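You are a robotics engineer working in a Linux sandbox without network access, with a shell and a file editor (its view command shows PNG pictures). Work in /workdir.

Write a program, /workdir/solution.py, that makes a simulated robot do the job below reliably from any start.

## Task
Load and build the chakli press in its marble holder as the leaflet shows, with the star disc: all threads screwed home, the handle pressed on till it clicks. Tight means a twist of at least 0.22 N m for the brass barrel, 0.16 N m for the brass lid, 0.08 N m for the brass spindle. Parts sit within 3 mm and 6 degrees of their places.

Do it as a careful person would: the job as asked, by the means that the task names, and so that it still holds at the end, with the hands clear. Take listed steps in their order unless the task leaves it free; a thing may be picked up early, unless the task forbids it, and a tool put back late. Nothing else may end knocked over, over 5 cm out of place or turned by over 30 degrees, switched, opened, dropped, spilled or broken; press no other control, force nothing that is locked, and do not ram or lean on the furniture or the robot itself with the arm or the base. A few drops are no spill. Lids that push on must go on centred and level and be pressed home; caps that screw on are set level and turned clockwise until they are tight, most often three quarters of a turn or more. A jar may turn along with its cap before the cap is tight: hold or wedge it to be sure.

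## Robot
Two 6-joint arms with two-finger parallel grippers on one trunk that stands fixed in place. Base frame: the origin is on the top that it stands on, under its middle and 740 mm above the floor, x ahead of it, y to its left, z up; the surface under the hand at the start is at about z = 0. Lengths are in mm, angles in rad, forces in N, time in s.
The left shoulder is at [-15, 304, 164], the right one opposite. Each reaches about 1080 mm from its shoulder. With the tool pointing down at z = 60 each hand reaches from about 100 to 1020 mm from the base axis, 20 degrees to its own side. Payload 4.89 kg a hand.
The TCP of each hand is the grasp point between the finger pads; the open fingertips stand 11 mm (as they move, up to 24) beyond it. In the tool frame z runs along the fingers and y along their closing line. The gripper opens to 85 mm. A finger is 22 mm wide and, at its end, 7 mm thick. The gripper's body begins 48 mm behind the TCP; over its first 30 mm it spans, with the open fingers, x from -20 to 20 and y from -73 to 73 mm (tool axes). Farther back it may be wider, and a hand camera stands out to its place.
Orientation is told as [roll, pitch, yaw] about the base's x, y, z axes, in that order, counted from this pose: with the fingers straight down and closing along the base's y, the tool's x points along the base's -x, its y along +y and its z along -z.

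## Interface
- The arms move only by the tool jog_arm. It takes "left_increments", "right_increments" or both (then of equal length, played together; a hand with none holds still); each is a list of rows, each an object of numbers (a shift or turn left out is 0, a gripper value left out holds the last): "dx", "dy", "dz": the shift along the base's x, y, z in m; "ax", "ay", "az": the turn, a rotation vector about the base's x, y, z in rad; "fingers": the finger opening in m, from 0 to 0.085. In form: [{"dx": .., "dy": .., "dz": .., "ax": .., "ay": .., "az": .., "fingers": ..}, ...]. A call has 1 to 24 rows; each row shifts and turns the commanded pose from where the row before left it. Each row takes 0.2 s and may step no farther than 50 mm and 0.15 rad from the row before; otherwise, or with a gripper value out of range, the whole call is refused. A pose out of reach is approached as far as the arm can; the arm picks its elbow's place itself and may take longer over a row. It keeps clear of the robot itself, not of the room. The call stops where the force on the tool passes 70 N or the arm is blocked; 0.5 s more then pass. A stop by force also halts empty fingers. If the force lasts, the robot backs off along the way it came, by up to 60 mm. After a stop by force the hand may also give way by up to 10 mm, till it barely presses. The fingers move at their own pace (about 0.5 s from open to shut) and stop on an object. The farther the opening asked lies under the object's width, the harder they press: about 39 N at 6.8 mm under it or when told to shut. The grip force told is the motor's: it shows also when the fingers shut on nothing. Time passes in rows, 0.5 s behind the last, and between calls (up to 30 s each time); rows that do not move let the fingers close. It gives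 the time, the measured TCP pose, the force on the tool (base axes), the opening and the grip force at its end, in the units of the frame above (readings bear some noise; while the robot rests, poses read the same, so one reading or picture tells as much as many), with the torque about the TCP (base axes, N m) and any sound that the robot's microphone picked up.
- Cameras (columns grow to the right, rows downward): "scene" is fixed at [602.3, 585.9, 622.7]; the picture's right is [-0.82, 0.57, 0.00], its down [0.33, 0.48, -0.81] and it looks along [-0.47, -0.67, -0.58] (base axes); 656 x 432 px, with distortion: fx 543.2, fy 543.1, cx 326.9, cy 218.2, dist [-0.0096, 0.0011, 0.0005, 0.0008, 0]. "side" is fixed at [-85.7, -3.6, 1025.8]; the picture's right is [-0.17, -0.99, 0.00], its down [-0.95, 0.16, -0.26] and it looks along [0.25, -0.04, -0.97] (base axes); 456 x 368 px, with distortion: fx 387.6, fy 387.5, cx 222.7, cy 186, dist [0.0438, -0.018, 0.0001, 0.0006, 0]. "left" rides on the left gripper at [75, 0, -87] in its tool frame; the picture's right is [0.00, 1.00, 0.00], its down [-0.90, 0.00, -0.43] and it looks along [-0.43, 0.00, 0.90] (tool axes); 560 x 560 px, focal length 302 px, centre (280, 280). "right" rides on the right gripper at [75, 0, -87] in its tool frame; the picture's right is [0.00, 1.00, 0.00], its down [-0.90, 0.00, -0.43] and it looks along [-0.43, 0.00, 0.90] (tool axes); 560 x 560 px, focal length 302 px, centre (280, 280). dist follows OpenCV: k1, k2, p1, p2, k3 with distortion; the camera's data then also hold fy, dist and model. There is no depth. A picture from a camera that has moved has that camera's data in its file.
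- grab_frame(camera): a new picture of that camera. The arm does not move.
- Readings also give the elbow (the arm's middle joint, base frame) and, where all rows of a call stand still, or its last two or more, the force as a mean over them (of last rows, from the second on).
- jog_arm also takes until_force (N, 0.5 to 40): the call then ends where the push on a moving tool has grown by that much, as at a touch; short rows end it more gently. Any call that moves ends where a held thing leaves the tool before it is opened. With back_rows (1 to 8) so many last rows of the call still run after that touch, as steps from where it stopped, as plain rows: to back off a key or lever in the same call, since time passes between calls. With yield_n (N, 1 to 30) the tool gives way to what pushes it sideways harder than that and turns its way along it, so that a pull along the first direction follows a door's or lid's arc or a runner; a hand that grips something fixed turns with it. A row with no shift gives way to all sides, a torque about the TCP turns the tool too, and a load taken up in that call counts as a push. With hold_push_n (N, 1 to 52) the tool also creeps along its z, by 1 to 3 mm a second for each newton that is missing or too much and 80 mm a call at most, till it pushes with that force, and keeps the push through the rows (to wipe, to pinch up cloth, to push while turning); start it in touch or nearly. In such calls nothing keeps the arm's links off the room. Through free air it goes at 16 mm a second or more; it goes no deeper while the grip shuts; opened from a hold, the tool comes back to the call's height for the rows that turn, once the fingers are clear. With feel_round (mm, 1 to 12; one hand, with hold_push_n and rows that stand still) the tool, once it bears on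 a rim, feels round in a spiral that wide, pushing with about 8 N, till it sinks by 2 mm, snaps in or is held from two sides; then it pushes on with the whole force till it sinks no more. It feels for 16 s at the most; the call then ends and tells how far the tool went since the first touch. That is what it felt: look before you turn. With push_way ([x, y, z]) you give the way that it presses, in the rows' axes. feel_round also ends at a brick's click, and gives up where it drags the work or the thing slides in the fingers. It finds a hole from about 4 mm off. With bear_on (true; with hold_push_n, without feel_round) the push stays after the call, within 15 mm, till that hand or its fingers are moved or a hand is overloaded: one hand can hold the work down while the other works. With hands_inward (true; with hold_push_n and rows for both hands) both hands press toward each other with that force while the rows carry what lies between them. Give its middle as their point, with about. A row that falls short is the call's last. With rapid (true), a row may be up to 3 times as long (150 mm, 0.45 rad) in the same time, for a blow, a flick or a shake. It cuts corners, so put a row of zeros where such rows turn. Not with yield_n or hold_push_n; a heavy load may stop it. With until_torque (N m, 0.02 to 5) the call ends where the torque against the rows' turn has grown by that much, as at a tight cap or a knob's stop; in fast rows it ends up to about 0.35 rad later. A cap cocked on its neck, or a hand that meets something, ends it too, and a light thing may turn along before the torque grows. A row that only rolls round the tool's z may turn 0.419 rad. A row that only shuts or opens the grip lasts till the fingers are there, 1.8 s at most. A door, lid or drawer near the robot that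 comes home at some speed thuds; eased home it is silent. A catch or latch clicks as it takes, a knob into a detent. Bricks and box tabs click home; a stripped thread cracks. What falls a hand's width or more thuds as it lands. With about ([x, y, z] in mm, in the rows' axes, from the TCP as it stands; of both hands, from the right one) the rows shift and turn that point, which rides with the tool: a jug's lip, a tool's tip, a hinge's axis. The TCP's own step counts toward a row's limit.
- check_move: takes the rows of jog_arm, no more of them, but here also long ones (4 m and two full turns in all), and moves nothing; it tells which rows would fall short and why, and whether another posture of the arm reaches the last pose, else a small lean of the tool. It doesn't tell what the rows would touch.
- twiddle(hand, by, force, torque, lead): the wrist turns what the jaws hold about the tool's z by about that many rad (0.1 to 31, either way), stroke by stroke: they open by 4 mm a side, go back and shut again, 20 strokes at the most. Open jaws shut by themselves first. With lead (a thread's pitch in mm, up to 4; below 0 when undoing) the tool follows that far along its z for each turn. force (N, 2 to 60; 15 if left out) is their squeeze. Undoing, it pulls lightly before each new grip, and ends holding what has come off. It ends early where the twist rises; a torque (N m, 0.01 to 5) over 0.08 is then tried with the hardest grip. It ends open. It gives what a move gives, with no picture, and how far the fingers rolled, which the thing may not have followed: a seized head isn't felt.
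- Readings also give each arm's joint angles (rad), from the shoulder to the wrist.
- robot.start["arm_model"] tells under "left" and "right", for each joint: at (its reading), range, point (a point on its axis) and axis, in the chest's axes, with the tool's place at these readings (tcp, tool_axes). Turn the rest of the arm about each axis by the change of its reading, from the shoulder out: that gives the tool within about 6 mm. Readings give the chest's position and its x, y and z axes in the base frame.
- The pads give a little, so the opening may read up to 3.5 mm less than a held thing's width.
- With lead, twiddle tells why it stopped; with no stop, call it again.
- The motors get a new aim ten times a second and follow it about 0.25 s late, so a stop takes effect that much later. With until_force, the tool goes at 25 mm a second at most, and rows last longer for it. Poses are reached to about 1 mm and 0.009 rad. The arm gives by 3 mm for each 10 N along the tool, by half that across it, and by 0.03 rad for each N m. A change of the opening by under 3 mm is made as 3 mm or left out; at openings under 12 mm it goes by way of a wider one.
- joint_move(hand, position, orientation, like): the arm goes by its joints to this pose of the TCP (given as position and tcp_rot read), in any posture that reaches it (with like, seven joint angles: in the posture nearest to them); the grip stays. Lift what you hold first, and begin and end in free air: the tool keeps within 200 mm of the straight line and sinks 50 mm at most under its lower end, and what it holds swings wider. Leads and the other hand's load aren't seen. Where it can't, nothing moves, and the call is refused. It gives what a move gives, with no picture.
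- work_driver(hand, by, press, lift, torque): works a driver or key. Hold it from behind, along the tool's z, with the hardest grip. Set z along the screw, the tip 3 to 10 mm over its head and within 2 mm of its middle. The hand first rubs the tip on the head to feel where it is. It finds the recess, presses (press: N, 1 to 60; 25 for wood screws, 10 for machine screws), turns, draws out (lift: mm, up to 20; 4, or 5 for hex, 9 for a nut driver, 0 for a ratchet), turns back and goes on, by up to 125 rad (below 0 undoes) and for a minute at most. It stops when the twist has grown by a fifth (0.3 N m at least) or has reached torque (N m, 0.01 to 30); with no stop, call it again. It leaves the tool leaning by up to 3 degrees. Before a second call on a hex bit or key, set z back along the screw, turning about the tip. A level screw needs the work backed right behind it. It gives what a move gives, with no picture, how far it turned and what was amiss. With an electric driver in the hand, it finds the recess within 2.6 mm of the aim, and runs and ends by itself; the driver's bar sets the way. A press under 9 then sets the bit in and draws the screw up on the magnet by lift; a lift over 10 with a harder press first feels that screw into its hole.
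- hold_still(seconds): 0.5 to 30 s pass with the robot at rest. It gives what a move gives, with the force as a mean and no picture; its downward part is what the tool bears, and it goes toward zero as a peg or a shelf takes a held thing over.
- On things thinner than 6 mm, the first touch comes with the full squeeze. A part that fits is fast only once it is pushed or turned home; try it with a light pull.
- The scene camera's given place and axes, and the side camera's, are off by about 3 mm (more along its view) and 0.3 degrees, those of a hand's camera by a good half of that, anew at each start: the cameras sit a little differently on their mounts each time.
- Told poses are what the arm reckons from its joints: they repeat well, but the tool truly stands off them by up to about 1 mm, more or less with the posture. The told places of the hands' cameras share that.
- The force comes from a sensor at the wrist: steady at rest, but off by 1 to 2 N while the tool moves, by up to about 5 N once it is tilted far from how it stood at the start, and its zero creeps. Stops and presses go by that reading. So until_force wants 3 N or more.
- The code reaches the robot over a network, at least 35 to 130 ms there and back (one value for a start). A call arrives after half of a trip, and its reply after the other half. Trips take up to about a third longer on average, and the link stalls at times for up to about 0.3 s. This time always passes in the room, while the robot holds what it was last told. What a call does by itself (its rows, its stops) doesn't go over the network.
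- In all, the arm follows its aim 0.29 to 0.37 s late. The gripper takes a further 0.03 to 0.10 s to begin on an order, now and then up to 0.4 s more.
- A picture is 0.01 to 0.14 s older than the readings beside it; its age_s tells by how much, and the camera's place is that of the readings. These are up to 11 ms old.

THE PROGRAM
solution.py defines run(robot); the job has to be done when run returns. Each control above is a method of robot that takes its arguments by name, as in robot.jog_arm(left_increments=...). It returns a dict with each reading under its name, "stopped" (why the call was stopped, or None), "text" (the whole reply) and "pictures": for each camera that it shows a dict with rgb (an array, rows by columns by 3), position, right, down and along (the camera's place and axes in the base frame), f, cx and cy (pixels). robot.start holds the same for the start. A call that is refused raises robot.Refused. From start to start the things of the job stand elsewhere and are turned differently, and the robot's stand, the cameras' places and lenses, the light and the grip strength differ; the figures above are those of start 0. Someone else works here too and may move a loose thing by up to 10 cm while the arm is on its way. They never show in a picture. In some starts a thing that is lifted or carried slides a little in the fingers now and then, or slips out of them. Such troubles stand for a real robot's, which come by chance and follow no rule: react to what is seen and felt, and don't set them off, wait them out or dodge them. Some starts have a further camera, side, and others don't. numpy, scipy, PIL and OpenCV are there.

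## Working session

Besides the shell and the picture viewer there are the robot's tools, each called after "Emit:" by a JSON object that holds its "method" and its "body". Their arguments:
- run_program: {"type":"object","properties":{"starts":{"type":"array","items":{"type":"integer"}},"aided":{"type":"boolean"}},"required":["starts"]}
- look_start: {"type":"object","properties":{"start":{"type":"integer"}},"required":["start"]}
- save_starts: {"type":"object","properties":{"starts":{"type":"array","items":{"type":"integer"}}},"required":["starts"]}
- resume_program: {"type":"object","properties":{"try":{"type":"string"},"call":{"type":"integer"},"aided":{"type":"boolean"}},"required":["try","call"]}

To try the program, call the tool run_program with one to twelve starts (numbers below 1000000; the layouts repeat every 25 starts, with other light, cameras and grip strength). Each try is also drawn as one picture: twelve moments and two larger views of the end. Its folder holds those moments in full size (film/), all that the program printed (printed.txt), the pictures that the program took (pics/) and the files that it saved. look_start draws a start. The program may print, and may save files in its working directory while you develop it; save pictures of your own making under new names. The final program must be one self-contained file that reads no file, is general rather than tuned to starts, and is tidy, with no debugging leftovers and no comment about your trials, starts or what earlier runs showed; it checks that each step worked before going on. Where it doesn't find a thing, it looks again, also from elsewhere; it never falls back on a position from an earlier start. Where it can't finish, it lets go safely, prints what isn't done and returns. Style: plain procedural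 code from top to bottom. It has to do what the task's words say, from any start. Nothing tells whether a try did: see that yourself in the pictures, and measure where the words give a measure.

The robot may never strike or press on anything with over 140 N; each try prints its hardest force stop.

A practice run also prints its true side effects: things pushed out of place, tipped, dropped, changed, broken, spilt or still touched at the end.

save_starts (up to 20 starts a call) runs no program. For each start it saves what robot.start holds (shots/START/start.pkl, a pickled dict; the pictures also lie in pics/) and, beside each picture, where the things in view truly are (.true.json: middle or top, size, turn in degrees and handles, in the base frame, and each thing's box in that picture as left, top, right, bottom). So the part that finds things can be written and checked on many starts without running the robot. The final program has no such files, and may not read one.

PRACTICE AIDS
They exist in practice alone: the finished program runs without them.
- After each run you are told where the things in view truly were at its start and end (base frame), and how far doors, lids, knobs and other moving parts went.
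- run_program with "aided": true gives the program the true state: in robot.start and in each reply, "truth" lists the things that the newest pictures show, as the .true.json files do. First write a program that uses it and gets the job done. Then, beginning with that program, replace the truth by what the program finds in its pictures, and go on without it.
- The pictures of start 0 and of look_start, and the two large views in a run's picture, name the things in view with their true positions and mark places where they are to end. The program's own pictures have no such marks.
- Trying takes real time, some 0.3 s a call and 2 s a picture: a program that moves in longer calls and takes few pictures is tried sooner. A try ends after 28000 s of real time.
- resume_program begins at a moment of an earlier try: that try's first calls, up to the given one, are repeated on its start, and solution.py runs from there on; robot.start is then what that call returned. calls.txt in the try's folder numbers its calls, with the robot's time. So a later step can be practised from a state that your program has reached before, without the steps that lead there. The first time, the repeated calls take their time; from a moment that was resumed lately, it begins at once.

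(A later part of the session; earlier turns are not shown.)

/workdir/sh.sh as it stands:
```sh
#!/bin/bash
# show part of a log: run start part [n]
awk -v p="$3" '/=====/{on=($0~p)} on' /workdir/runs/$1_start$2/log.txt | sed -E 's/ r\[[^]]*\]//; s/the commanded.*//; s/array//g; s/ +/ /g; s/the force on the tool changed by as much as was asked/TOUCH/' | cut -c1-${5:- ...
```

```bash
cd /workdir && cat src/c_see.py src/z_dev.py; ls runs/049_start111 runs/049_start111/film
```

```text
# ---------------------------------------------------------------- seeing

def camera(picture, fix):
    """A picture's camera, shifted and turned on its mount by the six numbers of fix."""
    axes = Rotation.from_matrix(np.column_stack([picture["right"], picture["down"], picture["along"]])).as_matrix()
    return dict(eye=picture["position"] + axes @ fix[:3], axes=axes @ Rotation.from_rotvec(fix[3:]).as_matrix(),
                focal=picture["f"], middle=np.array([picture["cx"], picture["cy"]]) - 0.5)


def look(robot, hand):
    """A picture of the hand camera, as three shades: warm (brass, dough, wood), pale (marble on green) and dark."""
    picture = robot.grab_frame(camera=hand)["pictures"][hand]
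    red, green, blue = cv2.split(cv2.GaussianBlur(np.asarray(picture["rgb"], np.float32), (0, 0), 0.6))
    warm = (red - blue) / (red + blue + 30)
    return dict(camera(picture, now["fix"][hand]), picture=picture, tcp=tcp(hand), hand=hand_axes(hand),
                opening=opening(hand), warm=0.45 * np.tanh((warm - np.median(warm[:380])) / 0.3),
                pale=(red - green) / (red + green + 30), dark=-np.log(red + green + blue + 30))


def project(view, points):
    seen = (points - view["eye"]) @ view["axes"]
    return seen[..., :2] / np.maximum(seen[..., 2:], 1) * view["focal"] + view["middle"]


def shade_at(view, shade, pixels):
    return map_coordinates(view[shade], [pixels[..., 1], pixels[..., 0]], order=1, mode="nearest")


def in_sight(view, points):
    """Which points lie in the picture and not behind the gripper."""
    pixels = project(view, points)
    x, y, z = np.moveaxis((points - view["tcp"]) @ view["hand"] - LENS, -1, 0)
    ahead, aside, below = np.maximum([x, abs(y), -z], 1e-6)
    enters = np.maximum((-LENS[0] - 12) / ahead, (view["opening"] / 2 + 0.5) / aside)
    leaves = np.minimum((-LENS[0] + 20) / ahead, (LENS[2] + tip_length(view["opening"]) + 1) / below)
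    framed = (pixels > 4).all(-1) & (pixels < view["middle"] * [1.98, 1.74]).all(-1)
    return framed & (enters > np.minimum(leaves, 1))


def outline(view, shape, place, turn, cover=()):
    """Points of a shape that lie on its outline in a view, and the outward directions there in the picture."""
    bodies = [body @ turn.T + place for body in shape] + list(cover)
    sides, points, normals = [], [], []
    for body in bodies:
        pixels = project(view, body)
        order = cv2.convexHull(pixels.astype(np.float32), returnPoints=False)[:, 0]
        along = pixels[np.roll(order, -1)] - pixels[order]
        length = np.linalg.norm(along, axis=1) + 1e-9
        normal = along[:, ::-1] * [1, -1] / length[:, None]
        sides.append((normal, (normal * pixels[order]).sum(1)))
        passed = np.r_[0, np.cumsum(length)]
        marks = np.linspace(0, passed[-1], int(min(passed[-1] / 2, 400)) + 3)[1:-1]
        side = np.searchsorted(passed, marks) - 1
        share = ((marks - passed[side]) / length[side])[:, None]
        points.append(body[order][side] * (1 - share) + body[np.roll(order, -1)][side] * share)
        normals.append(normal[side])
    owner = np.concatenate([np.full(len(some), k) for k, some in enumerate(points)])
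    points, normals = np.vstack(points), np.vstack(normals)
    pixels = project(view, points)
    keep = (owner < len(shape)) & in_sight(view, points)
    for k, (normal, offset) in enumerate(sides):
        keep &= (owner == k) | ((pixels @ normal.T - offset).max(1) > 1.5)
    return points[keep], normals[keep]


def hole_outline(view, radius, height, place, turn):
    """The same for the hole in the ring's floor, as far as it shows through the ring's mouth."""
    rim = drum((radius, height), corners=90)
    eye = (view["eye"] - place) @ turn
    rim = rim[np.hypot(*(rim + (eye - rim) * 16.5 / (eye[2] - height))[:, :2].T) < radius + 3.5]
    points = rim @ turn.T + place
    normals = (project(view, points + np.cross(UP, rim) @ turn.T / 100) - project(view, points))[:, ::-1] * [1, -1]
    keep = in_sight(view, points)
    return points[keep], (normals / np.linalg.norm(normals, axis=1, keepdims=True))[keep]


def edges(view, name, place, turn, reach, cover=()):
    """A part's outline points, their directions, how many pixels out the picture's edge lies, and if there is one."""
    points, normals = outline(view, PARTS[name]["shape"], place, turn, cover)
    if name == "ring":
        hole = hole_outline(view, *np.abs(PARTS[name]["crest"]), place, turn)
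        points, normals = np.vstack([points, hole[0]]), np.vstack([normals, hole[1]])
    shade, least = PARTS[name].get("edge", ("warm", 0.035))
    steps = np.arange(-reach - 2, reach + 2.1, 0.5)
    profile = shade_at(view, shade, project(view, points)[:, None] + steps[:, None] * normals[:, None])
    fall = -2 * gaussian_filter1d(profile, 1.5, axis=1, order=1, mode="nearest")
    row = np.arange(len(points))
    best = 2 + np.argmax((fall * np.exp(-0.5 * (steps / reach) ** 2))[:, 2:-2], axis=1)
    best += np.argmax([fall[row, best - 1], fall[row, best], fall[row, best + 1]], axis=0) - 1
    before, peak, after = fall[row, best - 1], fall[row, best], fall[row, best + 1]
    out = steps[best] + 0.5 * np.clip(0.5 * (before - after) / np.minimum(before - 2 * peak + after, -1e-9), -1, 1)
    return points, normals, out, peak > least


def fit(views, name, place, turn, slack, frame=np.eye(3), cover=(), reaches=(7, 4, 2, 2)):
    """Shifts and turns a part along the axes of frame, as freely as the six numbers of slack allow, till its outline
    meets the edges in the views, which may lie a little out or in all round.
    Returns its place, its turn and the share of the outline that is met."""
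    stiffness = (np.r_[slack, 0.15] + 1e-9) ** -2
    moved, share = np.zeros(7), 0.0
    for reach in reaches:
        slopes, outs, total = [], [], 0
        for view in views:
            points, normals, out, found = edges(view, name, place, turn, reach, cover)
            if found.sum() < 12:
                return place, turn, 0.0
            points, normals = points[found], normals[found]
            ways = [np.broadcast_to(axis, points.shape) for axis in frame.T]
            ways += [np.cross(axis, points - place) for axis in frame.T]
            pixels = project(view, points)
            slope = [((project(view, points + way / 1000) - pixels) * normals).sum(1) * 1000 for way in ways]
            slopes.append(np.column_stack(slope + [np.ones(len(points))]))
            outs.append(out[found] - moved[6])
            total += max(len(found), 40)
        slope, out, step = np.vstack(slopes), np.concatenate(outs), np.zeros(7)
        for _ in range(6):
            weight = 1 / (1 + ((out - slope @ step) * 3 / reach) ** 2)
            weighed = slope.T * weight
            step = np.linalg.solve(weighed @ slope + np.diag(stiffness), weighed @ out - moved * stiffness)
        moved += step
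        place, turn = place + frame @ step[:3], Rotation.from_rotvec(frame @ step[3:6]).as_matrix() @ turn
        misses = out - slope @ step + moved[6] - np.clip(moved[6], -0.7, 0.7)
        share = (1 / (1 + (misses / 1.3) ** 4)).sum() / total
    return place, turn, share


def likely_places(view, name, turns, inner, outer, height):
    """Where in the work area the view shows the part's colour at the inner marks and not at the outer ones,
    with the marks turned in any of the given ways and laid at this height. Returns (x and y, turn), best first."""
    shade, least = ("pale", 0.035) if name == "holder" else ("warm", 0.12)
    x, y = np.meshgrid(np.arange(-140, 440, 2.0), np.arange(-460, 460, 2.0), indexing="ij")
    plane = np.dstack([x, y, np.full(x.shape, height)])
    flat = np.where(in_sight(view, plane), shade_at(view, shade, project(view, plane)), np.nan).astype(np.float32)
    votes = np.zeros((len(turns),) + x.shape, np.float32)
    for vote, turn in zip(votes, turns):
        for pair in zip(inner, outer):
            inside, outside = (np.roll(flat, np.rint(-(turn @ mark)[:2] / 2).astype(int), (0, 1)) for mark in pair)
            vote += inside - outside > least
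        vote[:] = cv2.GaussianBlur(vote, (0, 0), 1.0)
    places = []
    while len(places) < 6 and votes.max() > 10:
        way, *cell = np.unravel_index(np.argmax(votes), votes.shape)
        spot = np.array([x[tuple(cell)], y[tuple(cell)]])
        places.append((spot, turns[way]))
        votes[:, np.hypot(x - spot[0], y - spot[1]) < 14] = 0
    return places


def standing_guesses(view, name):
    """Places and turns from which to fit a part that stands."""
    part = PARTS[name]
    radius, height = part["crest"]
    inner, outer = (drum((r, 0), corners=40) for r in (radius - 4, radius + 4.5))
    spots = likely_places(view, name, [np.eye(3)], inner, outer, part["foot"] + height)
    yaws = np.arange(0, part.get("period", 0.1), 0.4)
    return [(np.r_[spot, part["foot"]], about_z(yaw)) for spot, _ in spots for yaw in yaws]


def lying_guesses(view, name):
    """The same for a long part that lies on its side."""
    corners, half = np.vstack(PARTS[name]["shape"]), PARTS[name]["height"] / 2
    along = np.linspace(3 - half, half - 3, 16)
    radii = np.interp(along + half, corners[:, 2], np.hypot(corners[:, 0], corners[:, 1]))
    ends = [(y * radii[end], way) for way, end in ((-1, 0), (1, -1)) for y in (-0.5, -0.2, 0.2, 0.5)]
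    inner, outer = ([(0, way * (r + out), z) for r, z in zip(radii, along) for way in (1, -1)]
                    + [(0, y, way * (half + out)) for y, way in ends] for out in (-3, 5))
    turns = [turn_of([0, np.pi / 2, yaw]) for yaw in np.arange(30) * np.pi / 15]
    height = radii.max() + 3
    spots = likely_places(view, name, turns, inner, outer, height)
    return [(np.r_[spot, height] - half * turn[:, 2], turn) for spot, turn in spots]


def has_star(view, place, turn):
    """Whether the disc at this place has a wide hole in its middle and none farther out."""
    def metal(radii):
        return shade_at(view, "warm", project(view, drum(*[(r, 2) for r in radii], corners=72) @ turn.T + place))
    brass, outer = np.median(metal([18, 19])), metal(range(11, 18))
    return (metal([1, 2, 3]) < 0.7 * brass).mean() > 0.75 and np.percentile(outer, 1.5) > 0.75 * brass


def end_for_end(name, place, turn):
    return place + PARTS[name]["height"] * turn[:, 2], turn * [1, -1, -1]


def band_strength(view, place, turn):
    """How clearly a lying barrel shows its two turned bands, 31 and 59 mm from the end that is taken for its foot."""
    eye = (view["eye"] - place) @ turn
    facing = np.arctan2(eye[1], eye[0])
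    around, along = np.meshgrid(facing + np.linspace(-1, 1, 40), np.arange(20, 66, 0.25), indexing="ij")
    skin = np.dstack([22.3 * np.cos(around), 22.3 * np.sin(around), along]) @ turn.T + place
    lines = abs(gaussian_filter1d(shade_at(view, "dark", project(view, skin)), 2, axis=1, order=1)).mean(0)
    return sum(lines[abs(along[0] - band) < 2].max() for band in (30.8, 59.2))


def body_of(name, place, turn):
    return [body @ turn.T + place for body in PARTS[name]["shape"]]


def lowest_of(name, place, turn):
    return min(place[2], np.vstack(body_of(name, place, turn))[:, 2].min())


def sightings(view, name, cover=(), fallen=False):
    """Where a part may be in a view, as (place, turn, share of the outline met), best first."""
    part = PARTS[name]
    slack = [20, 20, 8, 0, 0, 1 if "period" in part else 0]
    found = [fit([view], name, *guess, slack, cover=cover) for guess in standing_guesses(view, name)]
    if fallen and "lying" in part:
        slack = [20, 20, 8, 0.05, 0.05, 0.3]
        found += [fit([view], name, *guess, slack, cover=cover) for guess in lying_guesses(view, name)]
    found = [(place, turn, share) for place, turn, share in found if share > (0.4 if fallen else 0.55)
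             and -20 < lowest_of(name, place, turn) < 45
             and ("disc" not in name or has_star(view, place, turn) == (name == "disc"))]
    return sorted(found, key=lambda sighting: -sighting[2])


def socket_yaw(view, middle):
    """The direction of a corner of the holder's socket, which is darker than the marble round it."""
    fits = [fit([view], "socket", middle, about_z(yaw), [0.3, 0.3, 0, 0, 0, 0.3], reaches=(5, 3, 2, 2))
            for yaw in np.arange(8) * np.pi / 24]
    return yaw_of(max(fits, key=lambda found: found[2])[1])




# ================= development logging =================
import copy, pickle, functools, sys, traceback
np.set_printoptions(precision=2, suppress=True, linewidth=220)
TN=dict(holder='marble holder',ring='brass ring',disc='star disc',barrel='brass barrel',dough='chilled dough log',piston='brass piston',lid='brass lid',spindle='brass spindle',handle='wooden handle')
DEV=dict(log=open('log.txt','w'),calls=0,truth={},views=[],depth=0)
def L(*a):
    print(f"[{DEV['calls']}]"+' '*DEV['depth'],*a,file=DEV['log'],flush=True)
def st(h):
    r=now['read']; return f"p{r[h+'_position']} r{r[h+'_tcp_rot']} F{r[h+'_ft_force']} T{r[h+'_wrist_torque']} w{r[h+'_width']} g{r[h+'_grip_force']}"
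def tr(n):
    t=DEV['truth'].get(TN[n]); return None if t is None else (t['centre'],t['yaw'],t['tilt'],t['foot_top_z'])
class Spy:
    def __init__(s,r): s.r=r; s.start=r.start; s.Refused=r.Refused; s.see(r.start)
    def see(s,r):
        for t in r.get('truth') or []:
            o=DEV['truth'].get(t['name'])
            if o and (np.linalg.norm(np.array(o['centre'])-t['centre'])>2.5 or abs(o.get('tilt',0)-t.get('tilt',0))>2) and TN.get(DEV.get('held'))!=t['name']:
                L('!!MOVED',t['name'],o['centre'],o.get('yaw'),'->',t['centre'],t.get('yaw'),t.get('tilt'),t.get('foot_top_z'))
            DEV['truth'][t['name']]=t
    def __getattr__(s,n):
        f=getattr(s.r,n)
        def g(**k):
            DEV['calls']+=1; r=f(**k); s.see(r)
            if n=='check_move' and 'every row' not in r['text']: L('check:',r['text'][:160].replace('\n',' '))
            if 'leant on' in r['text']: L('PRESS',[l for l in r['text'].split('\n') if 'leant on' in l])
            if 'hardest press' in r['text']:
                t=r['text']; t=t[t.index('hardest press'):].split('\n')[0][:90]
                if t!=DEV.get('press'): DEV['press']=t; L('PRESS',t)
            if n=='jog_arm':
                h='left' if 'left_increments' in k else 'right'
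                if r['stopped'] or r.get('heard') or 'hold_push_n' in k:
                    now['read']=r; L('jog',len(k[h+'_increments']),{a:round(float(b),4) for a,b in k[h+'_increments'][0].items() if abs(b)>1e-5},st(h),str(r['stopped']).split('hand):')[-1][:70],r.get('heard') or '')
            return r
        return g
def trace(name,post):
    f=globals()[name]
    def g(*a,**k):
        DEV['depth']+=1
        try: r=f(*a,**k)
        finally: DEV['depth']-=1
        s=post(r,*a,**k)
        if s: L(name,s)
        return r
    globals()[name]=g
def _look(r,robot,h):
    DEV['views'].append(dict(call=DEV['calls'],hand=h,tag=sys._getframe(2).f_code.co_name,part=DEV.get('part'),pic={**r['picture'],'rgb':cv2.imencode('.jpg',np.asarray(r['picture']['rgb']),[1,97,cv2.IMWRITE_JPEG_SAMPLING_FACTOR,cv2.IMWRITE_JPEG_SAMPLING_FACTOR_444])[1]},pos=now['read'][h+'_position'],rot=now['read'][h+'_tcp_rot'],width=opening(h),fix=now['fix'][h],truth=dict(DEV['truth']),now=copy.deepcopy({k:v for k,v in now.items() if k!='read'})))
def relhold(h,n):
    t=DEV['truth'].get(TN[n])
    return None if t is None else ((np.array(t['centre'])-tcp(h))@hand_axes(h)-[0,0,PARTS[n]['height']/2],t['tilt'])
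def _take(r,robot,h,n):
    DEV['held']=n
    return f"{n} {r and (r['foot'],round(float(yaw_of(r['turn'])),3))} {st(h)} TRUE {relhold(h,n)}"
trace('look',_look)
def ps(p,t): return f"{p.round(1).tolist()} yaw {np.degrees(yaw_of(t)):.1f}"+(f" axis {t[:,2]} tilt {np.degrees(np.arccos(t[2,2])):.0f}" if t[2,2]<0.9999 else '')
trace('sightings',lambda r,v,n,*a,**k:(n=='holder' or n==DEV.get('part')) and f"{n} {[(round(float(s),2),p.round(1).tolist(),int(t[2,2]<0.9)) for p,t,s in r[:3]]} TRUE {tr(n)}")
trace('calibrate',lambda r,robot,h:f"{r} {now['fix'][h][:3]} {np.degrees(now['fix'][h][3:])} {now['holder']} TRUE {tr('holder')}")
trace('take',_take)
trace('hold_of',lambda r,robot,h,n,*a:r.update(foot0=r['foot'].copy()) or DEV.update(held=n))
trace('free_disc',lambda r,robot,h:f"NOTE {r} {tr('disc')}")
trace('seen_sag',lambda r,v,h,n,hold,t:r is None and f"NOTE {n} {r} TRUE {relhold(h,n)}")
def _slide(r,v,h,n,hold):
    t=relhold(h,n)
    note='NOTE slide' if t and (abs(t[0][2]-hold['foot0'][2])>2.2 or t[1]>2 or abs(hold['foot'][2]-hold['foot0'][2])>0.1) else ''
    return f"{r} {note} {n} foot0 {hold['foot0']} foot {hold['foot']} TRUE {t} {st(h)}"
trace('follow_slide',_slide)
def _found(r,robot,h,n):
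    e=r and np.linalg.norm(middle_of(n,*r)-tr(n)[0])
    return f"{n} {'NOTE off' if not r or e>3.5 else ''} {r and ps(middle_of(n,*r),r[1])} TRUE {tr(n)}"
trace('find_part',_found)
trace('aim',lambda r,h,n,v:f"{r} holder {now['holder']} socket {np.degrees(now['socket']):.1f}")
trace('sink',lambda r,robot,h,z,**k:f"{r} to {z:.1f} {st(h)}")
trace('set_in',lambda r,robot,h,n,hold,ax,*a:f"{r} foot {held_place(h,hold)[0]} axis {ax} {now['axis']}")
trace('start_thread',lambda r,robot,h,hold,w:f"{r} weight {w} {st(h)}")
trace('regrip',lambda r,robot,h,*a:f"free {r} {st(h)}")
trace('best_pose',lambda r,robot,h,n,poses,*a:len(poses)>0 and (r is None or r is not poses[0]) and f"{'NOTE' if r is None else ''} {r} clear {[round(clearance(h,n,p)) for p in poses]}")
trace('put_back',lambda r,robot,h,n,hold:f"NOTE {n} {tr(n)}")
trace('move',lambda r,robot,h,goal,*a,**k:None if r else f"FAILED {goal} {st(h)}")
_do_step=do_step
def do_step(robot,h,n):
    DEV['part']=n; DEV['held']=None; L('=====',n,'t',now['read']['clock'])
    return _do_step(robot,h,n)
_print=print
def print(*a,**k):
    if 'file' in k: return _print(*a,**k)
    L('PRINT',*a)
    if not ('fingertips came' in a[0] or 'tightened' in a[0]): _print(*a)
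_run=run
def run(robot):
    try: _run(Spy(robot))
    except Exception: traceback.print_exc(); L(traceback.format_exc())
    finally:
        L('END t',now['read']['clock']); pickle.dump(DEV['views'],open('views.pkl','wb'))
runs/049_start111:
calls.txt
film
film.png
log.txt
pics
printed.txt
solution.py
views.pkl

runs/049_start111/film:
00_0s.png
01_18s.png
02_47s.png
03_67s.png
04_87s.png
05_104s.png
06_131s.png
07_164s.png
08_198s.png
09_236s.png
10_295s.png
11_337s.png
```

```bash
cd /workdir && ./sh.sh 049 111 'dough|piston' 120 240; echo; ./sh.sh 049 119 'ring' 120 240
```

```text
[167] ===== dough t 258.1
[172] sightings dough [(1.0, [264.4, -174.5, 3.2], 0), (1.0, [264.4, -174.5, 3.2], 0), (0.58, [173.6, -248.6, 19.8], 0)] TRUE ([263.0, -174.0, 32.0], -94.0, 0, [4.0, 60.0])
[178] sightings dough [(1.0, [263.5, -174.8, 5.0], 0)] TRUE ([263.0, -174.0, 32.0], -94.0, 0, [4.0, 60.0])
[178] find_part dough [263.5, -174.8, 32.0] yaw -0.0 TRUE ([263.0, -174.0, 32.0], -94.0, 0, [4.0, 60.0])
[184] sink False to 68.0 p[263.3, -174.4, 67.8] F[0.2, 0.1, 0.0] T[-0.01, 0.02, 0.04] w56.4 g0.2
[189] take dough (([ 0.23, 0. , -64.1 ]), 1.571) p[263.4, -174.4, 68.1] F[0.2, -0.2, 1.1] T[0.02, 0.01, 0.03] w36.0 g1.3 TRUE (([ -0.47, 0.53, -64.1 ]), 0)
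[193] sightings holder [(0.99, [180.5, 1.6, 0.2], 0)] TRUE ([179.0, 2.0, 11.0], -109.0, 0, [0.0, 22.0])
[193] follow_slide True dough foot0 [ 0.23 0. -64.1 ] foot [ 0.23 0. -64.1 ] TRUE (([ -0.26, 0.37, -63.9 ]), 0) p[180.7, -74.4, 187.9] F[1.0, -0.5, -1.2] T[0.09, 0.12, 0.03] w35.6 g1.0
[193] aim [180.47 1.21] holder [180.52 1.56 0. ] socket 10.1
[195] follow_slide True dough foot0 [ 0.23 0. -64.1 ] foot [ 0.23 0. -64.1 ] TRUE (([ -0.07, -0.48, -64.6 ]), 0) p[180.3, 1.0, 188.6] F[0.0, -0.1, -1.0] T[0.05, -0.01, 0.04] w35.6 g0.8
[200] sink False to 127.8 p[180.4, 0.3, 127.0] F[0.2, 0.4, -0.6] T[-0.03, 0.02, 0.03] w35.6 g1.1
[200] set_in True foot [180.14 0.2 62.9 ] axis [180.47 1.21] [180.47 1.21]
[201] ===== piston t 301.0
[206] sightings piston [(1.0, [186.8, -168.8, 5.9], 0)] TRUE ([186.0, -169.0, 16.0], -94.0, 0, [4.0, 28.0])
[212] sightings piston [(1.0, [186.6, -169.0, 5.9], 0)] TRUE ([186.0, -169.0, 16.0], -94.0, 0, [4.0, 28.0])
[212] find_part piston [186.6, -169.0, 16.0] yaw 0.0 TRUE ([186.0, -169.0, 16.0], -94.0, 0, [4.0, 28.0])
[218] sink False to 42.0 p[186.0, -169.0, 42.0] F[-0.2, 0.0, 0.2] T[0.02, -0.03, 0.04] w35.6 g0.1
[220] take piston (([ 0.04, 0. , -38.1 ]), 1.574) p[185.9, -169.0, 42.1] F[-0.4, -0.1, 0.5] T[0.03, -0.02, 0.04] w15.9 g38.3 TRUE (([ -0. , 0.18, -38.1 ]), 0)
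[224] sightings holder [(1.0, [180.5, 1.3, 0.3], 0)] TRUE ([179.0, 2.0, 11.0], -109.0, 0, [0.0, 22.0])
[224] follow_slide True piston foot0 [ 0.04 0. -38.1 ] foot [ 0.04 0. -38.1 ] TRUE (([ -0.55, 0.35, -38.7 ]), 0) p[180.7, -73.6, 161.7] F[0.4, -0.2, -1.7] T[0.07, 0.05, 0.03] w15.9 g37.6
[224] aim [180.32 1.01] holder [180.52 1.32 0. ] socket 10.1
[229] jog 18 {'dz': -0.001} p[180.1, 0.9, 139.8] F[-0.7, 0.6, -2.3] T[0.03, 0.12, 0.01] w15.9 g37.8 TOUCH; 
[229] sink True to 129.1 p[180.1, 0.9, 139.8] F[-0.7, 0.6, -2.3] T[0.03, 0.12, 0.01] w15.9 g37.8
[230] jog 8 {} p[179.7, 1.1, 121.4] F[-0.6, -0.4, -0.2] T[0.06, 0.01, 0.04] w15.9 g37.8 None 
[230] set_in True foot [179.97 1.06 83.3 ] axis [180.32 1.01] [180.32 1.01]
[232] !!MOVED brass ring [179.0, 2.0, 23.0] -112.0 -> [181.0, -1.0, 28.0] -112.0 10 [12.0, 43.0]
[232] !!MOVED star disc [179.0, 0.0, 18.0] -86.0 -> [181.0, -3.0, 23.0] -86.0 10 [16.0, 29.0]
[232] !!MOVED chilled dough log [180.0, 1.0, 47.0] -96.0 -> [178.0, 2.0, 51.0] -96.0 10 [19.0, 84.0]
[232] !!MOVED brass barrel [179.0, 2.0, 61.0] -99.0 -> [177.0, 5.0, 65.0] -99.0 10 [18.0, 113.0]
[235] jog 13 {'dz': -0.001} p[180.3, 1.2, 134.9] F[0.0, -0.1, 1.2] T[0.06, 0.01, 0.03] w0.0 g30.9 TOUCH; 
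[235] sink True to 124.5 p[180.3, 1.2, 134.9] F[0.0, -0.1, 1.2] T[0.06, 0.01, 0.03] w0.0 g30.9
[235] PRINT piston: fingertips came down to 110.9 mm, its top belongs at 99 mm
[237] PRINT Stopped at the piston: it is not at its height. Not done: piston, lid, spindle, handle.
[237] END t 337.2

[20] ===== ring t 36.9
[25] sightings ring [(0.99, [243.8, 270.4, 4.1], 0), (0.99, [243.8, 270.4, 4.1], 0), (0.71, [243.5, 270.3, 4.4], 0)] TRUE ([242.0, 270.0, 13.0], -88.0, 0, [4.0, 22.0])
[30] sightings ring [(0.99, [244.0, 271.0, 3.9], 0), (0.99, [244.0, 271.0, 3.9], 0)] TRUE ([242.0, 270.0, 13.0], -88.0, 0, [4.0, 22.0])
[30] find_part ring [244.0, 271.0, 13.0] yaw 32.3 TRUE ([242.0, 270.0, 13.0], -88.0, 0, [4.0, 22.0])
[36] sink False to 34.0 p[244.2, 271.0, 34.4] F[-0.1, -0.3, 0.1] T[0.03, -0.02, 0.01] w68.0 g0.1
[38] take ring (([ -0.04, 0. , -30.5 ]), 0.0) p[244.1, 271.0, 34.5] F[0.0, -1.0, 2.9] T[0.04, 0.08, 0.0] w54.0 g32.3 TRUE (([ -0.95, 1.19, -30.5 ]), 0)
[41] jog 8 {'dx': -0.0016, 'dy': -0.0078, 'dz': 0.0, 'ay': 0.0001, 'az': -0.0016} p[201.3, 65.8, 140.4] F[-0.5, -0.2, -0.4] T[0.04, -0.06, 0.01] w0.0 g24.4 the held thing left the tool; 
[41] move FAILED [201.29 65.12 140.5 0. 0. 1.57] p[201.3, 65.8, 140.4] F[-0.5, -0.2, -0.4] T[0.04, -0.06, 0.01] w0.0 g24.4
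[42] sightings holder [(0.97, [201.1, -10.0, -0.3], 0)] TRUE ([200.0, -11.0, 11.0], -129.0, 0, [0.0, 22.0])
[42] follow_slide False NOTE slide ring foot0 [ -0.04 0. -30.5 ] foot [ -0.04 0. -30.5 ] TRUE (([ 38.94, -28.71, -137.48]), 2) p[201.3, 65.8, 140.4] F[-0.5, -0.2, -0.4] T[0.04, -0.06, 0.01] w0.0 g24.4
[49] sightings ring [(0.88, [232.2, 104.8, 2.8], 0), (0.88, [232.2, 104.7, 2.7], 0), (0.87, [232.1, 104.9, 3.2], 0)] TRUE ([231.0, 104.0, 9.0], -128.0, 0, [0.0, 18.0])
[56] sightings ring [(0.88, [232.3, 105.2, 1.9], 0), (0.88, [232.3, 105.2, 1.9], 0), (0.49, [232.2, 104.8, -7.7], 0)] TRUE ([231.0, 104.0, 9.0], -128.0, 0, [0.0, 18.0])
[56] find_part ring [232.3, 105.0, 9.0] yaw 51.8 TRUE ([231.0, 104.0, 9.0], -128.0, 0, [0.0, 18.0])
[61] sink False to 30.0 p[231.8, 105.6, 29.3] F[-0.1, 0.0, -0.3] T[0.0, -0.03, 0.0] w68.0 g0.0
[63] take ring (([ -0.54, -0. , -29.4 ]), 0.0) p[231.6, 105.3, 29.4] F[-0.1, 0.1, -0.2] T[0.02, -0.05, 0.0] w54.0 g32.8 TRUE (([ -1.36, 0.03, -29.4 ]), 0)
[64] jog 6 {'dz': 0.0183} p[231.3, 104.7, 101.1] F[-0.1, -0.1, -0.3] T[0.0, -0.02, 0.0] w0.0 g26.4 the held thing left the tool; 
[72] sightings ring [(0.88, [232.6, 104.8, 2.5], 0), (0.88, [232.5, 104.8, 2.7], 0), (0.87, [232.4, 104.9, 3.1], 0)] TRUE ([232.0, 104.0, 9.0], -128.0, 0, [0.0, 18.0])
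[79] sightings ring [(0.87, [233.0, 105.1, 1.7], 0), (0.87, [233.0, 105.1, 1.7], 0), (0.5, [232.9, 104.7, -8.4], 0)] TRUE ([232.0, 104.0, 9.0], -128.0, 0, [0.0, 18.0])
[79] find_part ring [233.0, 104.9, 9.0] yaw 51.8 TRUE ([232.0, 104.0, 9.0], -128.0, 0, [0.0, 18.0])
[84] sink False to 30.0 p[232.9, 104.8, 29.8] F[-0.3, -0.3, 0.1] T[0.04, -0.05, 0.0] w68.4 g0.1
[86] take ring (([ 0.18, -0. , -30. ]), 0.0) p[232.8, 104.7, 30.0] F[-0.6, -0.3, -0.3] T[0.02, -0.03, 0.01] w54.0 g32.8 TRUE (([ -0.68, -0.01, -30. ]), 0)
[90] sightings holder [(0.98, [201.2, -9.9, -0.4], 0)] TRUE ([200.0, -11.0, 11.0], -129.0, 0, [0.0, 22.0])
[90] follow_slide True ring foot0 [ 0.18 -0. -30. ] foot [ 0.18 -0. -30. ] TRUE (([ -0.06, 0.88, -29.7 ]), 0) p[201.8, 65.1, 139.7] F[-0.4, 0.1, -1.7] T[-0.01, -0.05, 0.0] w54.0 g32.5
[90] aim [201.23 -9.92] holder [201.23 -9.92 -0. ] socket -8.6
[92] follow_slide True ring foot0 [ 0.18 -0. -30. ] foot [ 0.18 -0. -30. ] TRUE (([ 0.35, 0.1 , -30.2 ]), 0) p[201.2, -10.3, 140.2] F[-0.3, 0.3, -2.0] T[-0.02, -0.02, 0.0] w54.0 g32.4
[93] !!MOVED marble holder [200.0, -11.0, 11.0] -129.0 -> [182.0, -17.0, 11.0] -129.0 0 [0.0, 22.0]
[93] jog 5 {'dy': 0.0, 'dz': -0.008, 'ax': -0.0, 'ay': 0.0001, 'az': 0.0001} p[202.8, -8.8, 57.2] F[1.0, 0.2, 0.4] T[-0.06, -0.02, 0.05] w6.0 g31.8 the held thing left the tool; 
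[93] move FAILED [201.3 -10.09 56. 0. -0. 1.94] p[202.8, -8.8, 57.2] F[1.0, 0.2, 0.4] T[-0.06, -0.02, 0.05] w6.0 g31.8
[95] jog 15 {'dz': -0.0009} p[203.2, -8.4, 56.3] F[0.4, 0.1, 0.9] T[-0.05, 0.06, 0.02] w6.0 g31.8 TOUCH; 
[95] sink True to 43.1 p[203.2, -8.4, 56.3] F[0.4, 0.1, 0.9] T[-0.05, 0.06, 0.02] w6.0 g31.8
[95] set_in False foot [203.25 -8.12 26.3 ] axis [201.23 -9.92] [203.25 -8.12]
[96] jog 5 {'dz': 0.0167} p[202.7, -9.3, 102.2] F[-0.3, 0.1, -0.4] T[-0.02, -0.04, 0.0] w0.0 g26.5 the held thing left the tool; 
[104] sightings ring [] TRUE ([181.0, -17.0, 23.0], -129.0, 0, [14.0, 32.0])
[107] sightings ring [(0.99, [182.8, -17.2, 15.3], 0), (0.99, [182.8, -17.2, 15.3], 0), (0.76, [182.9, -17.3, 13.5], 0)] TRUE ([181.0, -17.0, 23.0], -129.0, 0, [14.0, 32.0])
[114] sightings ring [(0.99, [182.4, -16.7, 14.2], 0), (0.99, [182.4, -16.7, 14.2], 0), (0.51, [182.4, -16.6, 9.8], 0)] TRUE ([181.0, -17.0, 23.0], -129.0, 0, [14.0, 32.0])
[114] find_part ring [182.4, -16.6, 23.5] yaw 50.6 TRUE ([181.0, -17.0, 23.0], -129.0, 0, [14.0, 32.0])
[120] sink False to 44.5 p[183.3, -16.7, 44.6] F[-0.2, 0.2, -0.1] T[-0.02, -0.04, 0.01] w68.0 g0.0
[122] take ring (([ 0.26, 0. , -29.93]), 0.0) p[182.7, -16.8, 44.4] F[0.1, -0.3, -0.2] T[0.01, 0.03, 0.01] w54.0 g32.7 TRUE (([ -0.29, -0.12, -30.4 ]), 0)
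[123] jog 5 {'dz': 0.0191} p[182.8, -17.3, 124.9] F[-0.3, -0.1, -0.3] T[0.01, -0.04, -0.01] w0.0 g26.5 the held thing left the tool; 
[131] sightings ring [] TRUE ([182.0, -17.0, 23.0], -129.0, 0, [14.0, 32.0])
[134] sightings ring [(0.99, [184.1, -16.2, 14.5], 0), (0.99, [184.1, -16.2, 14.5], 0), (0.87, [184.2, -16.0, 15.1], 0)] TRUE ([182.0, -17.0, 23.0], -129.0, 0, [14.0, 32.0])
[141] sightings ring [(0.99, [183.6, -16.1, 14.0], 0), (0.99, [183.6, -16.1, 14.0], 0), (0.51, [183.6, -16.0, 9.7], 0)] TRUE ([182.0, -17.0, 23.0], -129.0, 0, [14.0, 32.0])
[141] find_part ring [183.6, -16.1, 23.3] yaw 50.6 TRUE ([182.0, -17.0, 23.0], -129.0, 0, [14.0, 32.0])
[146] sink False to 44.3 p[183.2, -16.0, 44.6] F[0.1, 0.0, 0.0] T[-0.01, 0.0, -0.01] w68.4 g0.0
[148] take ring (([ -0.06, -0. , -29.96]), 0.0) p[182.7, -16.4, 44.3] F[-0.3, -0.3, -0.3] T[0.03, -0.02, -0.01] w54.0 g31.7 TRUE (([ -0.71, 0.01, -30.3 ]), 0)
[152] sightings holder [(0.98, [183.4, -16.4, -0.6], 0)] TRUE ([182.0, -17.0, 11.0], -129.0, 0, [0.0, 22.0])
[155] sightings holder [(0.98, [183.3, -16.4, -0.5], 0)] TRUE ([182.0, -17.0, 11.0], -129.0, 0, [0.0, 22.0])
[155] follow_slide True ring foot0 [ -0.06 -0. -29.96] foot [ -0.06 -0. -29.96] TRUE (([ -0.7 , 0.49, -30.4 ]), 0) p[183.4, 58.7, 140.4] F[0.0, -0.2, -1.6] T[0.03, 0.0, -0.01] w54.0 g32.6
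[155] aim [183.28 -16.37] holder [183.28 -16.37 -0. ] socket -8.8
[158] follow_slide True ring foot0 [ -0.06 -0. -29.96] foot [ -0.06 -0. -29.96] TRUE (([ -0.67, 0.63, -30.61]), 1) p[182.5, -15.0, 140.6] F[-0.1, -0.3, -1.7] T[0.04, -0.02, 0.01] w54.0 g32.4
[161] jog 13 {'dz': -0.001} p[183.3, -16.2, 51.8] F[-0.1, -0.1, -1.4] T[0.02, -0.03, 0.01] w54.0 g32.3 TOUCH; 
[161] sink True to 43.1 p[183.3, -16.2, 51.8] F[-0.1, -0.1, -1.4] T[0.02, -0.03, 0.01] w54.0 g32.3
[162] jog 8 {} p[182.3, -16.9, 44.6] F[0.2, 0.0, -0.5] T[-0.01, 0.05, 0.01] w54.0 g32.6 None 
[162] set_in True foot [182.58 -16.79 14.64] axis [183.28 -16.37] [183.28 -16.37]
[167] jog 18 {'dz': -0.001} p[183.6, -15.7, 53.7] F[-0.3, -0.1, 0.5] T[0.01, 0.01, 0.0] w44.8 g0.2 TOUCH; 
[167] sink True to 50.3 p[183.6, -15.7, 53.7] F[-0.3, -0.1, 0.5] T[0.01, 0.01, 0.0] w44.8 g0.2
[167] PRINT ring: fingertips came down to 31.9 mm, its top belongs at 32 mm
```

View /workdir/runs/049_start111/film.png

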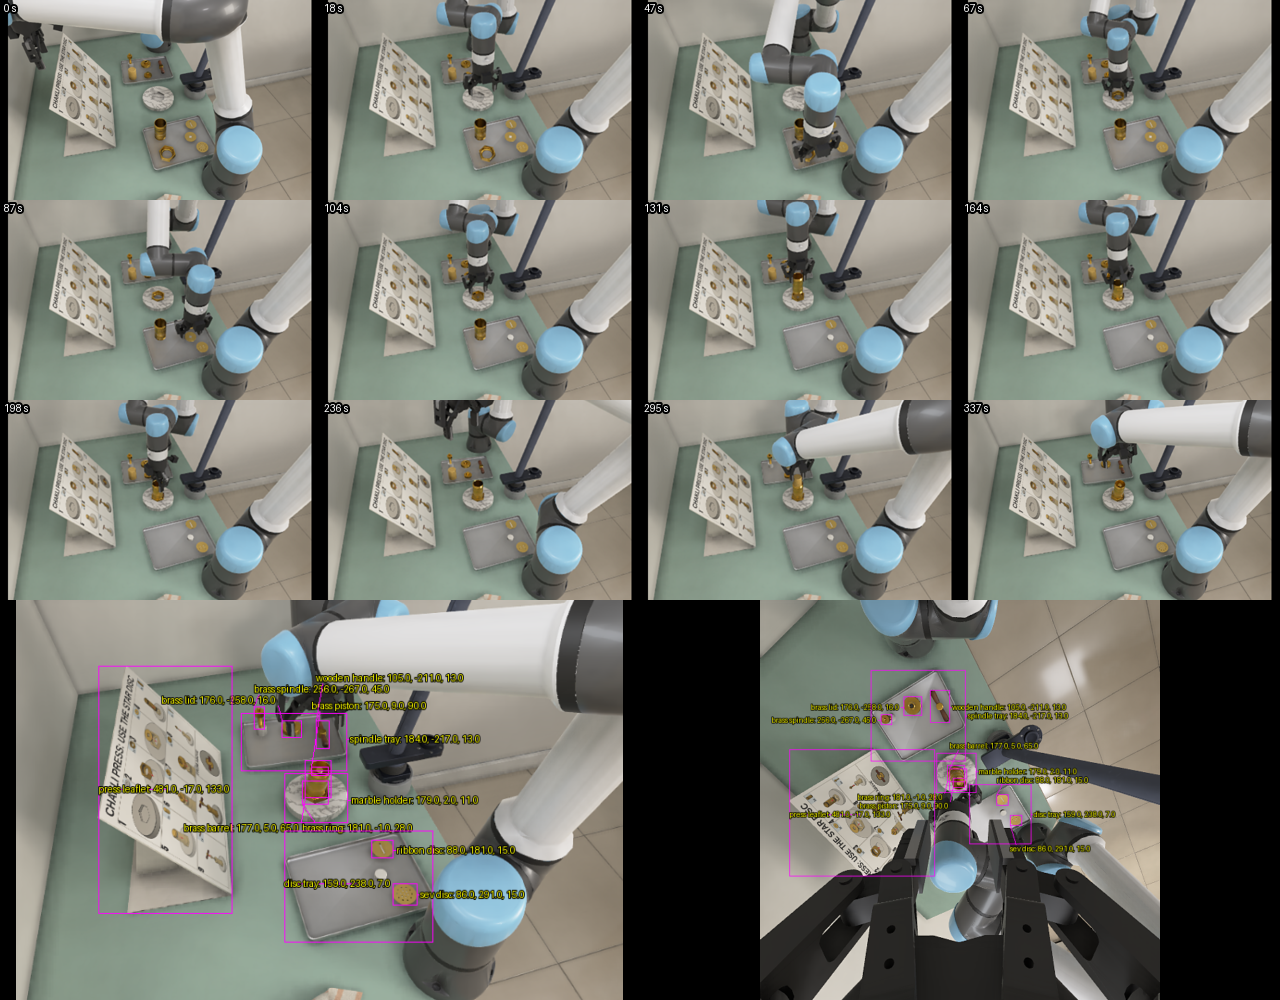

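```bash
cd /workdir && for s in 109 110 113 114 116; do echo "-- $s"; ./sh.sh 049 $s 'disc' 24 230 | grep -v sightings; done
```

```text
-- 109
[53] ===== disc t 79.2
[59] check: right hand would fall short: row 5, 6 (row 5: the arm would meet the other arm; short by 3.0 mm and 0.0 rad; no clear posture reaches the last pose from here; i
[64] find_part disc [79.9, 222.7, 15.0] yaw -0.0 TRUE ([78.0, 223.0, 15.0], -89.0, 0, [14.0, 16.0])
[69] sink False to 32.5 p[79.7, 222.6, 32.1] F[0.0, -0.1, 0.4] T[0.01, -0.01, -0.01] w58.4 g0.0
[71] take disc (([ 0.1, -0. , -18.2]), -1.572) p[79.7, 222.6, 32.2] F[0.1, -0.2, 0.6] T[0.03, 0.01, -0.01] w43.9 g27.4 TRUE (([ 0.44, 0.73, -18.2 ]), 2)
[75] follow_slide True disc foot0 [ 0.1 -0. -18.2] foot [ 0.1 -0. -18.2] TRUE (([ 0.74, 0.73, -18.6 ]), 2) p[137.7, 86.3, 134.6] F[0.3, 0.5, -0.4] T[-0.08, 0.02, 0.0] w43.9 g27.0
[75] aim [137.78 10.57] holder [137.26 10.71 0. ] socket 28.1
[78] follow_slide True disc foot0 [ 0.1 -0. -18.2] foot [ 0.1 -0. -18.2] TRUE (([ -0.3 , -0.26, -19.1 ]), 1) p[138.9, 10.3, 135.1] F[0.6, 0.3, -0.1] T[-0.04, 0.07, -0.02] w43.9 g27.5
[81] sink False to 54.8 p[137.6, 10.8, 55.2] F[0.4, 0.0, 0.0] T[0.0, 0.05, 0.0] w43.9 g27.8
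[81] set_in True foot [137.6 10.94 37. ] axis [137.78 10.57] [137.78 10.57]
[86] jog 21 {'dz': -0.001} p[137.7, 10.9, 49.0] F[0.8, -0.2, 1.0] T[0.02, 0.13, 0.0] w0.0 g28.0 TOUCH; 
[86] sink True to 39.5 p[137.7, 10.9, 49.0] F[0.8, -0.2, 1.0] T[0.02, 0.13, 0.0] w0.0 g28.0
[86] PRINT disc: fingertips came down to 25.0 mm, its top belongs at 19 mm
[92] sink False to 44.0 p[137.5, 9.5, 44.2] F[0.7, -0.3, 0.5] T[0.03, 0.08, 0.0] w68.3 g0.0
[95] !!MOVED star disc [140.0, 11.0, 24.0] -89.0 -> [140.0, 11.0, 116.0] -89.0 25 [106.0, 127.0]
[96] !!MOVED star disc [140.0, 11.0, 116.0] -89.0 -> [82.0, 223.0, 116.0] -87.0 25 [105.0, 127.0]
[97] !!MOVED star disc [82.0, 223.0, 116.0] -87.0 -> [83.0, 224.0, 35.0] -87.0 25 [25.0, 46.0]
[98] !!MOVED star disc [83.0, 224.0, 35.0] -87.0 -> [81.0, 223.0, 15.0] -90.0 0 [14.0, 16.0]
[98] sink False to 33.7 p[80.5, 222.2, 34.2] F[0.0, 0.1, -1.1] T[0.0, 0.0, -0.02] w54.1 g34.6
[99] !!MOVED star disc [81.0, 223.0, 15.0] -90.0 -> [81.0, 222.0, 115.0] -90.0 0 [113.0, 116.0]
[101] !!MOVED star disc [81.0, 222.0, 115.0] -90.0 -> [138.0, 87.0, 114.0] -90.0 0 [113.0, 115.0]
-- 110
[54] ===== disc t 83.3
[64] find_part disc [124.1, 223.8, 15.0] yaw 0.0 TRUE ([123.0, 224.0, 15.0], -86.0, 0, [14.0, 16.0])
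[69] sink False to 32.5 p[123.9, 223.6, 32.7] F[0.6, -0.7, 0.3] T[0.09, 0.08, 0.0] w58.5 g0.0
[71] take disc (([ 0.22, -0. , -18.7 ]), -1.572) p[123.8, 223.6, 32.7] F[0.4, -0.9, 0.2] T[0.14, 0.06, -0.01] w44.1 g21.9 TRUE (([ 0.4 , -0.17, -18.7 ]), 2)
[75] follow_slide True disc foot0 [ 0.22 -0. -18.7 ] foot [ 0.22 -0. -18.7 ] TRUE (([ 0.3 , 0.74, -18.8 ]), 2) p[182.7, 83.7, 134.8] F[0.4, 0.2, -0.6] T[-0.04, 0.07, -0.01] w44.1 g22.0
[75] aim [183.17 8.48] holder [182.86 8.79 0. ] socket 50.1
[77] follow_slide True disc foot0 [ 0.22 -0. -18.7 ] foot [ 0.22 -0. -18.7 ] TRUE (([ 0.7 , 0.24, -18.6 ]), 2) p[183.2, 8.3, 134.6] F[0.3, 0.1, -0.9] T[-0.02, 0.06, 0.0] w44.1 g22.2
[80] sink False to 54.8 p[183.6, 8.6, 54.4] F[1.0, -0.4, -0.1] T[0.05, 0.15, 0.0] w44.1 g21.6
[80] set_in True foot [183.64 8.85 35.7 ] axis [183.17 8.48] [183.17 8.48]
[85] jog 21 {'dz': -0.001} p[183.4, 8.4, 50.8] F[0.6, -0.4, 1.6] T[0.05, 0.12, -0.01] w0.0 g29.0 TOUCH; 
[85] sink True to 39.5 p[183.4, 8.4, 50.8] F[0.6, -0.4, 1.6] T[0.05, 0.12, -0.01] w0.0 g29.0
[85] PRINT disc: fingertips came down to 26.8 mm, its top belongs at 19 mm
[90] sink False to 44.0 p[183.4, 8.6, 44.1] F[0.1, 0.0, 0.7] T[-0.01, 0.01, 0.0] w68.4 g0.2
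[93] !!MOVED star disc [185.0, 9.0, 25.0] -87.0 -> [185.0, 9.0, 116.0] -87.0 22 [107.0, 125.0]
[94] !!MOVED star disc [185.0, 9.0, 116.0] -87.0 -> [127.0, 224.0, 116.0] -107.0 22 [107.0, 125.0]
[95] !!MOVED star disc [127.0, 224.0, 116.0] -107.0 -> [127.0, 225.0, 36.0] -107.0 22 [27.0, 45.0]
[96] !!MOVED star disc [127.0, 225.0, 36.0] -107.0 -> [125.0, 225.0, 15.0] -107.0 0 [14.0, 16.0]
[96] sink False to 34.0 p[124.8, 224.4, 33.9] F[0.7, -0.5, 0.0] T[0.06, 0.1, -0.01] w54.0 g35.8
[97] !!MOVED star disc [125.0, 225.0, 15.0] -107.0 -> [125.0, 225.0, 114.0] -107.0 0 [113.0, 115.0]
[99] !!MOVED star disc [125.0, 225.0, 114.0] -107.0 -> [184.0, 85.0, 114.0] -108.0 0 [113.0, 115.0]
-- 113
[51] ===== disc t 77.0
[57] check: right hand would fall short: row 3, 4, 5, 6 (row 3: the arm would meet the other arm; short by 5.0 mm and 0.0 rad; no clear posture reaches the last pose from h
[62] find_part disc [71.4, 230.5, 15.0] yaw 0.0 TRUE ([72.0, 231.0, 15.0], -92.0, 0, [14.0, 16.0])
[68] sink False to 32.5 p[71.4, 230.2, 32.7] F[-0.2, 0.2, 0.4] T[-0.03, -0.03, -0.01] w58.8 g0.1
[70] take disc (([ 0.12, -0. , -18.7 ]), -1.567) p[71.3, 230.3, 32.7] F[-0.2, 0.4, 0.3] T[-0.07, -0.03, 0.0] w44.0 g24.3 TRUE (([ 0.66, 0.37, -18.7 ]), 2)
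[74] follow_slide True disc foot0 [ 0.12 -0. -18.7 ] foot [ 0.12 -0. -18.7 ] TRUE (([ 0.1 , 0.97, -19.2 ]), 2) p[141.9, 89.9, 134.2] F[-0.7, 0.9, -0.5] T[-0.13, -0.09, -0.01] w44.0 g24.0
[74] aim [141.88 15.12] holder [142.25 14.93 0. ] socket 17.4
[76] follow_slide True disc foot0 [ 0.12 -0. -18.7 ] foot [ 0.12 -0. -18.7 ] TRUE (([ 0.91, 0.91, -18.6 ]), 2) p[142.0, 15.1, 134.6] F[0.1, 0.7, -0.4] T[-0.1, 0.02, -0.01] w44.0 g24.6
[79] sink False to 54.8 p[142.2, 15.0, 54.9] F[-0.5, 0.3, 0.0] T[-0.04, -0.07, 0.01] w44.0 g24.7
[79] set_in True foot [142.2 15.25 36.2 ] axis [141.88 15.12] [141.88 15.12]
[84] jog 20 {'dz': -0.001} p[142.1, 15.4, 50.5] F[-0.4, -0.2, 0.5] T[0.02, -0.04, 0.01] w0.0 g26.0 TOUCH; 
[84] sink True to 39.5 p[142.1, 15.4, 50.5] F[-0.4, -0.2, 0.5] T[0.02, -0.04, 0.01] w0.0 g26.0
[84] PRINT disc: fingertips came down to 26.5 mm, its top belongs at 19 mm
[89] sink False to 44.0 p[142.1, 15.3, 44.1] F[-0.3, 0.0, 0.5] T[0.01, -0.04, -0.01] w68.5 g0.0
[92] !!MOVED star disc [145.0, 16.0, 25.0] -92.0 -> [144.0, 15.0, 116.0] -92.0 21 [107.0, 125.0]
[93] !!MOVED star disc [144.0, 15.0, 116.0] -92.0 -> [73.0, 233.0, 116.0] -79.0 21 [107.0, 125.0]
[94] !!MOVED star disc [73.0, 233.0, 116.0] -79.0 -> [74.0, 231.0, 36.0] -79.0 21 [27.0, 45.0]
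[95] !!MOVED star disc [74.0, 231.0, 36.0] -79.0 -> [73.0, 231.0, 15.0] -80.0 0 [14.0, 16.0]
[95] sink False to 34.4 p[72.3, 230.9, 33.9] F[-0.1, 0.2, -0.6] T[-0.01, 0.0, 0.01] w54.0 g31.8
[96] !!MOVED star disc [73.0, 231.0, 15.0] -80.0 -> [73.0, 231.0, 114.0] -80.0 0 [112.0, 115.0]
[98] !!MOVED star disc [73.0, 231.0, 114.0] -80.0 -> [142.0, 91.0, 114.0] -80.0 0 [113.0, 115.0]
-- 114
[52] ===== disc t 78.6
[62] find_part disc [111.2, 215.9, 15.0] yaw -0.0 TRUE ([113.0, 216.0, 15.0], -86.0, 0, [14.0, 16.0])
[67] sink False to 32.5 p[111.0, 215.7, 32.7] F[-0.2, -0.8, 0.0] T[0.1, -0.02, -0.02] w58.4 g0.1
[69] take disc (([ 0.08, -0. , -18.7 ]), -1.571) p[111.0, 215.7, 32.7] F[-0.2, -0.6, 0.4] T[0.06, -0.04, -0.02] w43.9 g22.4 TRUE (([ 0.18, -0.07, -18.7 ]), 2)
[73] follow_slide True disc foot0 [ 0.08 -0. -18.7 ] foot [ 0.08 -0. -18.7 ] TRUE (([ 0.43, 0.1 , -17.9 ]), 2) p[177.1, 84.6, 134.9] F[-0.1, 0.2, -0.4] T[-0.04, 0.0, 0.0] w43.9 g22.5
[73] aim [177.17 8.96] holder [177.25 9.14 0. ] socket 31.7
[75] follow_slide True disc foot0 [ 0.08 -0. -18.7 ] foot [ 0.08 -0. -18.7 ] TRUE (([ 0.33, -0. , -17.2 ]), 2) p[177.0, 8.7, 135.2] F[0.3, 0.1, -0.5] T[-0.03, 0.05, 0.0] w43.9 g22.4
[78] sink False to 54.8 p[177.2, 8.9, 54.6] F[-0.4, -0.4, 1.5] T[0.02, -0.04, 0.0] w43.9 g22.9
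[78] set_in True foot [177.24 9.01 35.9 ] axis [177.17 8.96] [177.17 8.96]
[83] jog 21 {'dz': -0.001} p[177.5, 8.9, 43.7] F[-0.4, -0.4, 0.2] T[0.04, -0.05, 0.01] w0.0 g29.0 TOUCH; 
[83] sink True to 39.5 p[177.5, 8.9, 43.7] F[-0.4, -0.4, 0.2] T[0.04, -0.05, 0.01] w0.0 g29.0
[83] PRINT disc: fingertips came down to 19.7 mm, its top belongs at 19 mm
-- 116
[52] ===== disc t 81.8
[58] check: right hand would fall short: row 4, 5, 6 (row 4: the arm would meet the other arm; short by 4.0 mm and 0.0 rad; no clear posture reaches the last pose from here
[63] find_part disc [72.7, 220.9, 15.0] yaw 0.0 TRUE ([74.0, 221.0, 15.0], -88.0, 0, [14.0, 16.0])
[68] sink False to 32.5 p[72.7, 220.5, 32.9] F[0.0, 0.1, 0.7] T[-0.01, 0.0, 0.0] w57.6 g0.1
[70] take disc (([ 0.41, -0. , -19. ]), -1.571) p[72.7, 220.5, 33.0] F[0.1, -0.2, 0.8] T[0.03, 0.03, 0.0] w44.0 g16.5 TRUE (([ 0.54, -0.3 , -19. ]), 2)
[74] follow_slide True disc foot0 [ 0.41 -0. -19. ] foot [ 0.41 -0. -19. ] TRUE (([ -0.56, -0.2 , -19.4 ]), 2) p[149.8, 61.6, 135.4] F[-0.1, 0.5, -0.7] T[-0.08, 0.01, -0.01] w44.0 g15.4
[74] aim [149.7 -13.6] holder [150. -13.39 0. ] socket -11.6
[77] follow_slide True disc foot0 [ 0.41 -0. -19. ] foot [ 0.41 -0. -19. ] TRUE (([ 0.03, 0.3 , -18.4 ]), 2) p[149.3, -13.0, 134.4] F[-0.2, -0.1, -0.5] T[0.03, -0.03, -0.01] w44.0 g15.9
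[80] sink False to 54.8 p[149.9, -13.6, 54.8] F[0.1, -0.2, -0.4] T[0.02, 0.02, 0.01] w44.0 g15.5
[80] set_in True foot [149.82 -13.06 35.8 ] axis [149.7 -13.6] [149.7 -13.6]
[85] jog 21 {'dz': -0.001} p[150.3, -13.5, 42.9] F[0.1, 0.3, 0.7] T[-0.04, 0.0, 0.0] w0.0 g18.8 TOUCH; 
[85] sink True to 39.5 p[150.3, -13.5, 42.9] F[0.1, 0.3, 0.7] T[-0.04, 0.0, 0.0] w0.0 g18.8
[85] PRINT disc: fingertips came down to 18.9 mm, its top belongs at 19 mm
```

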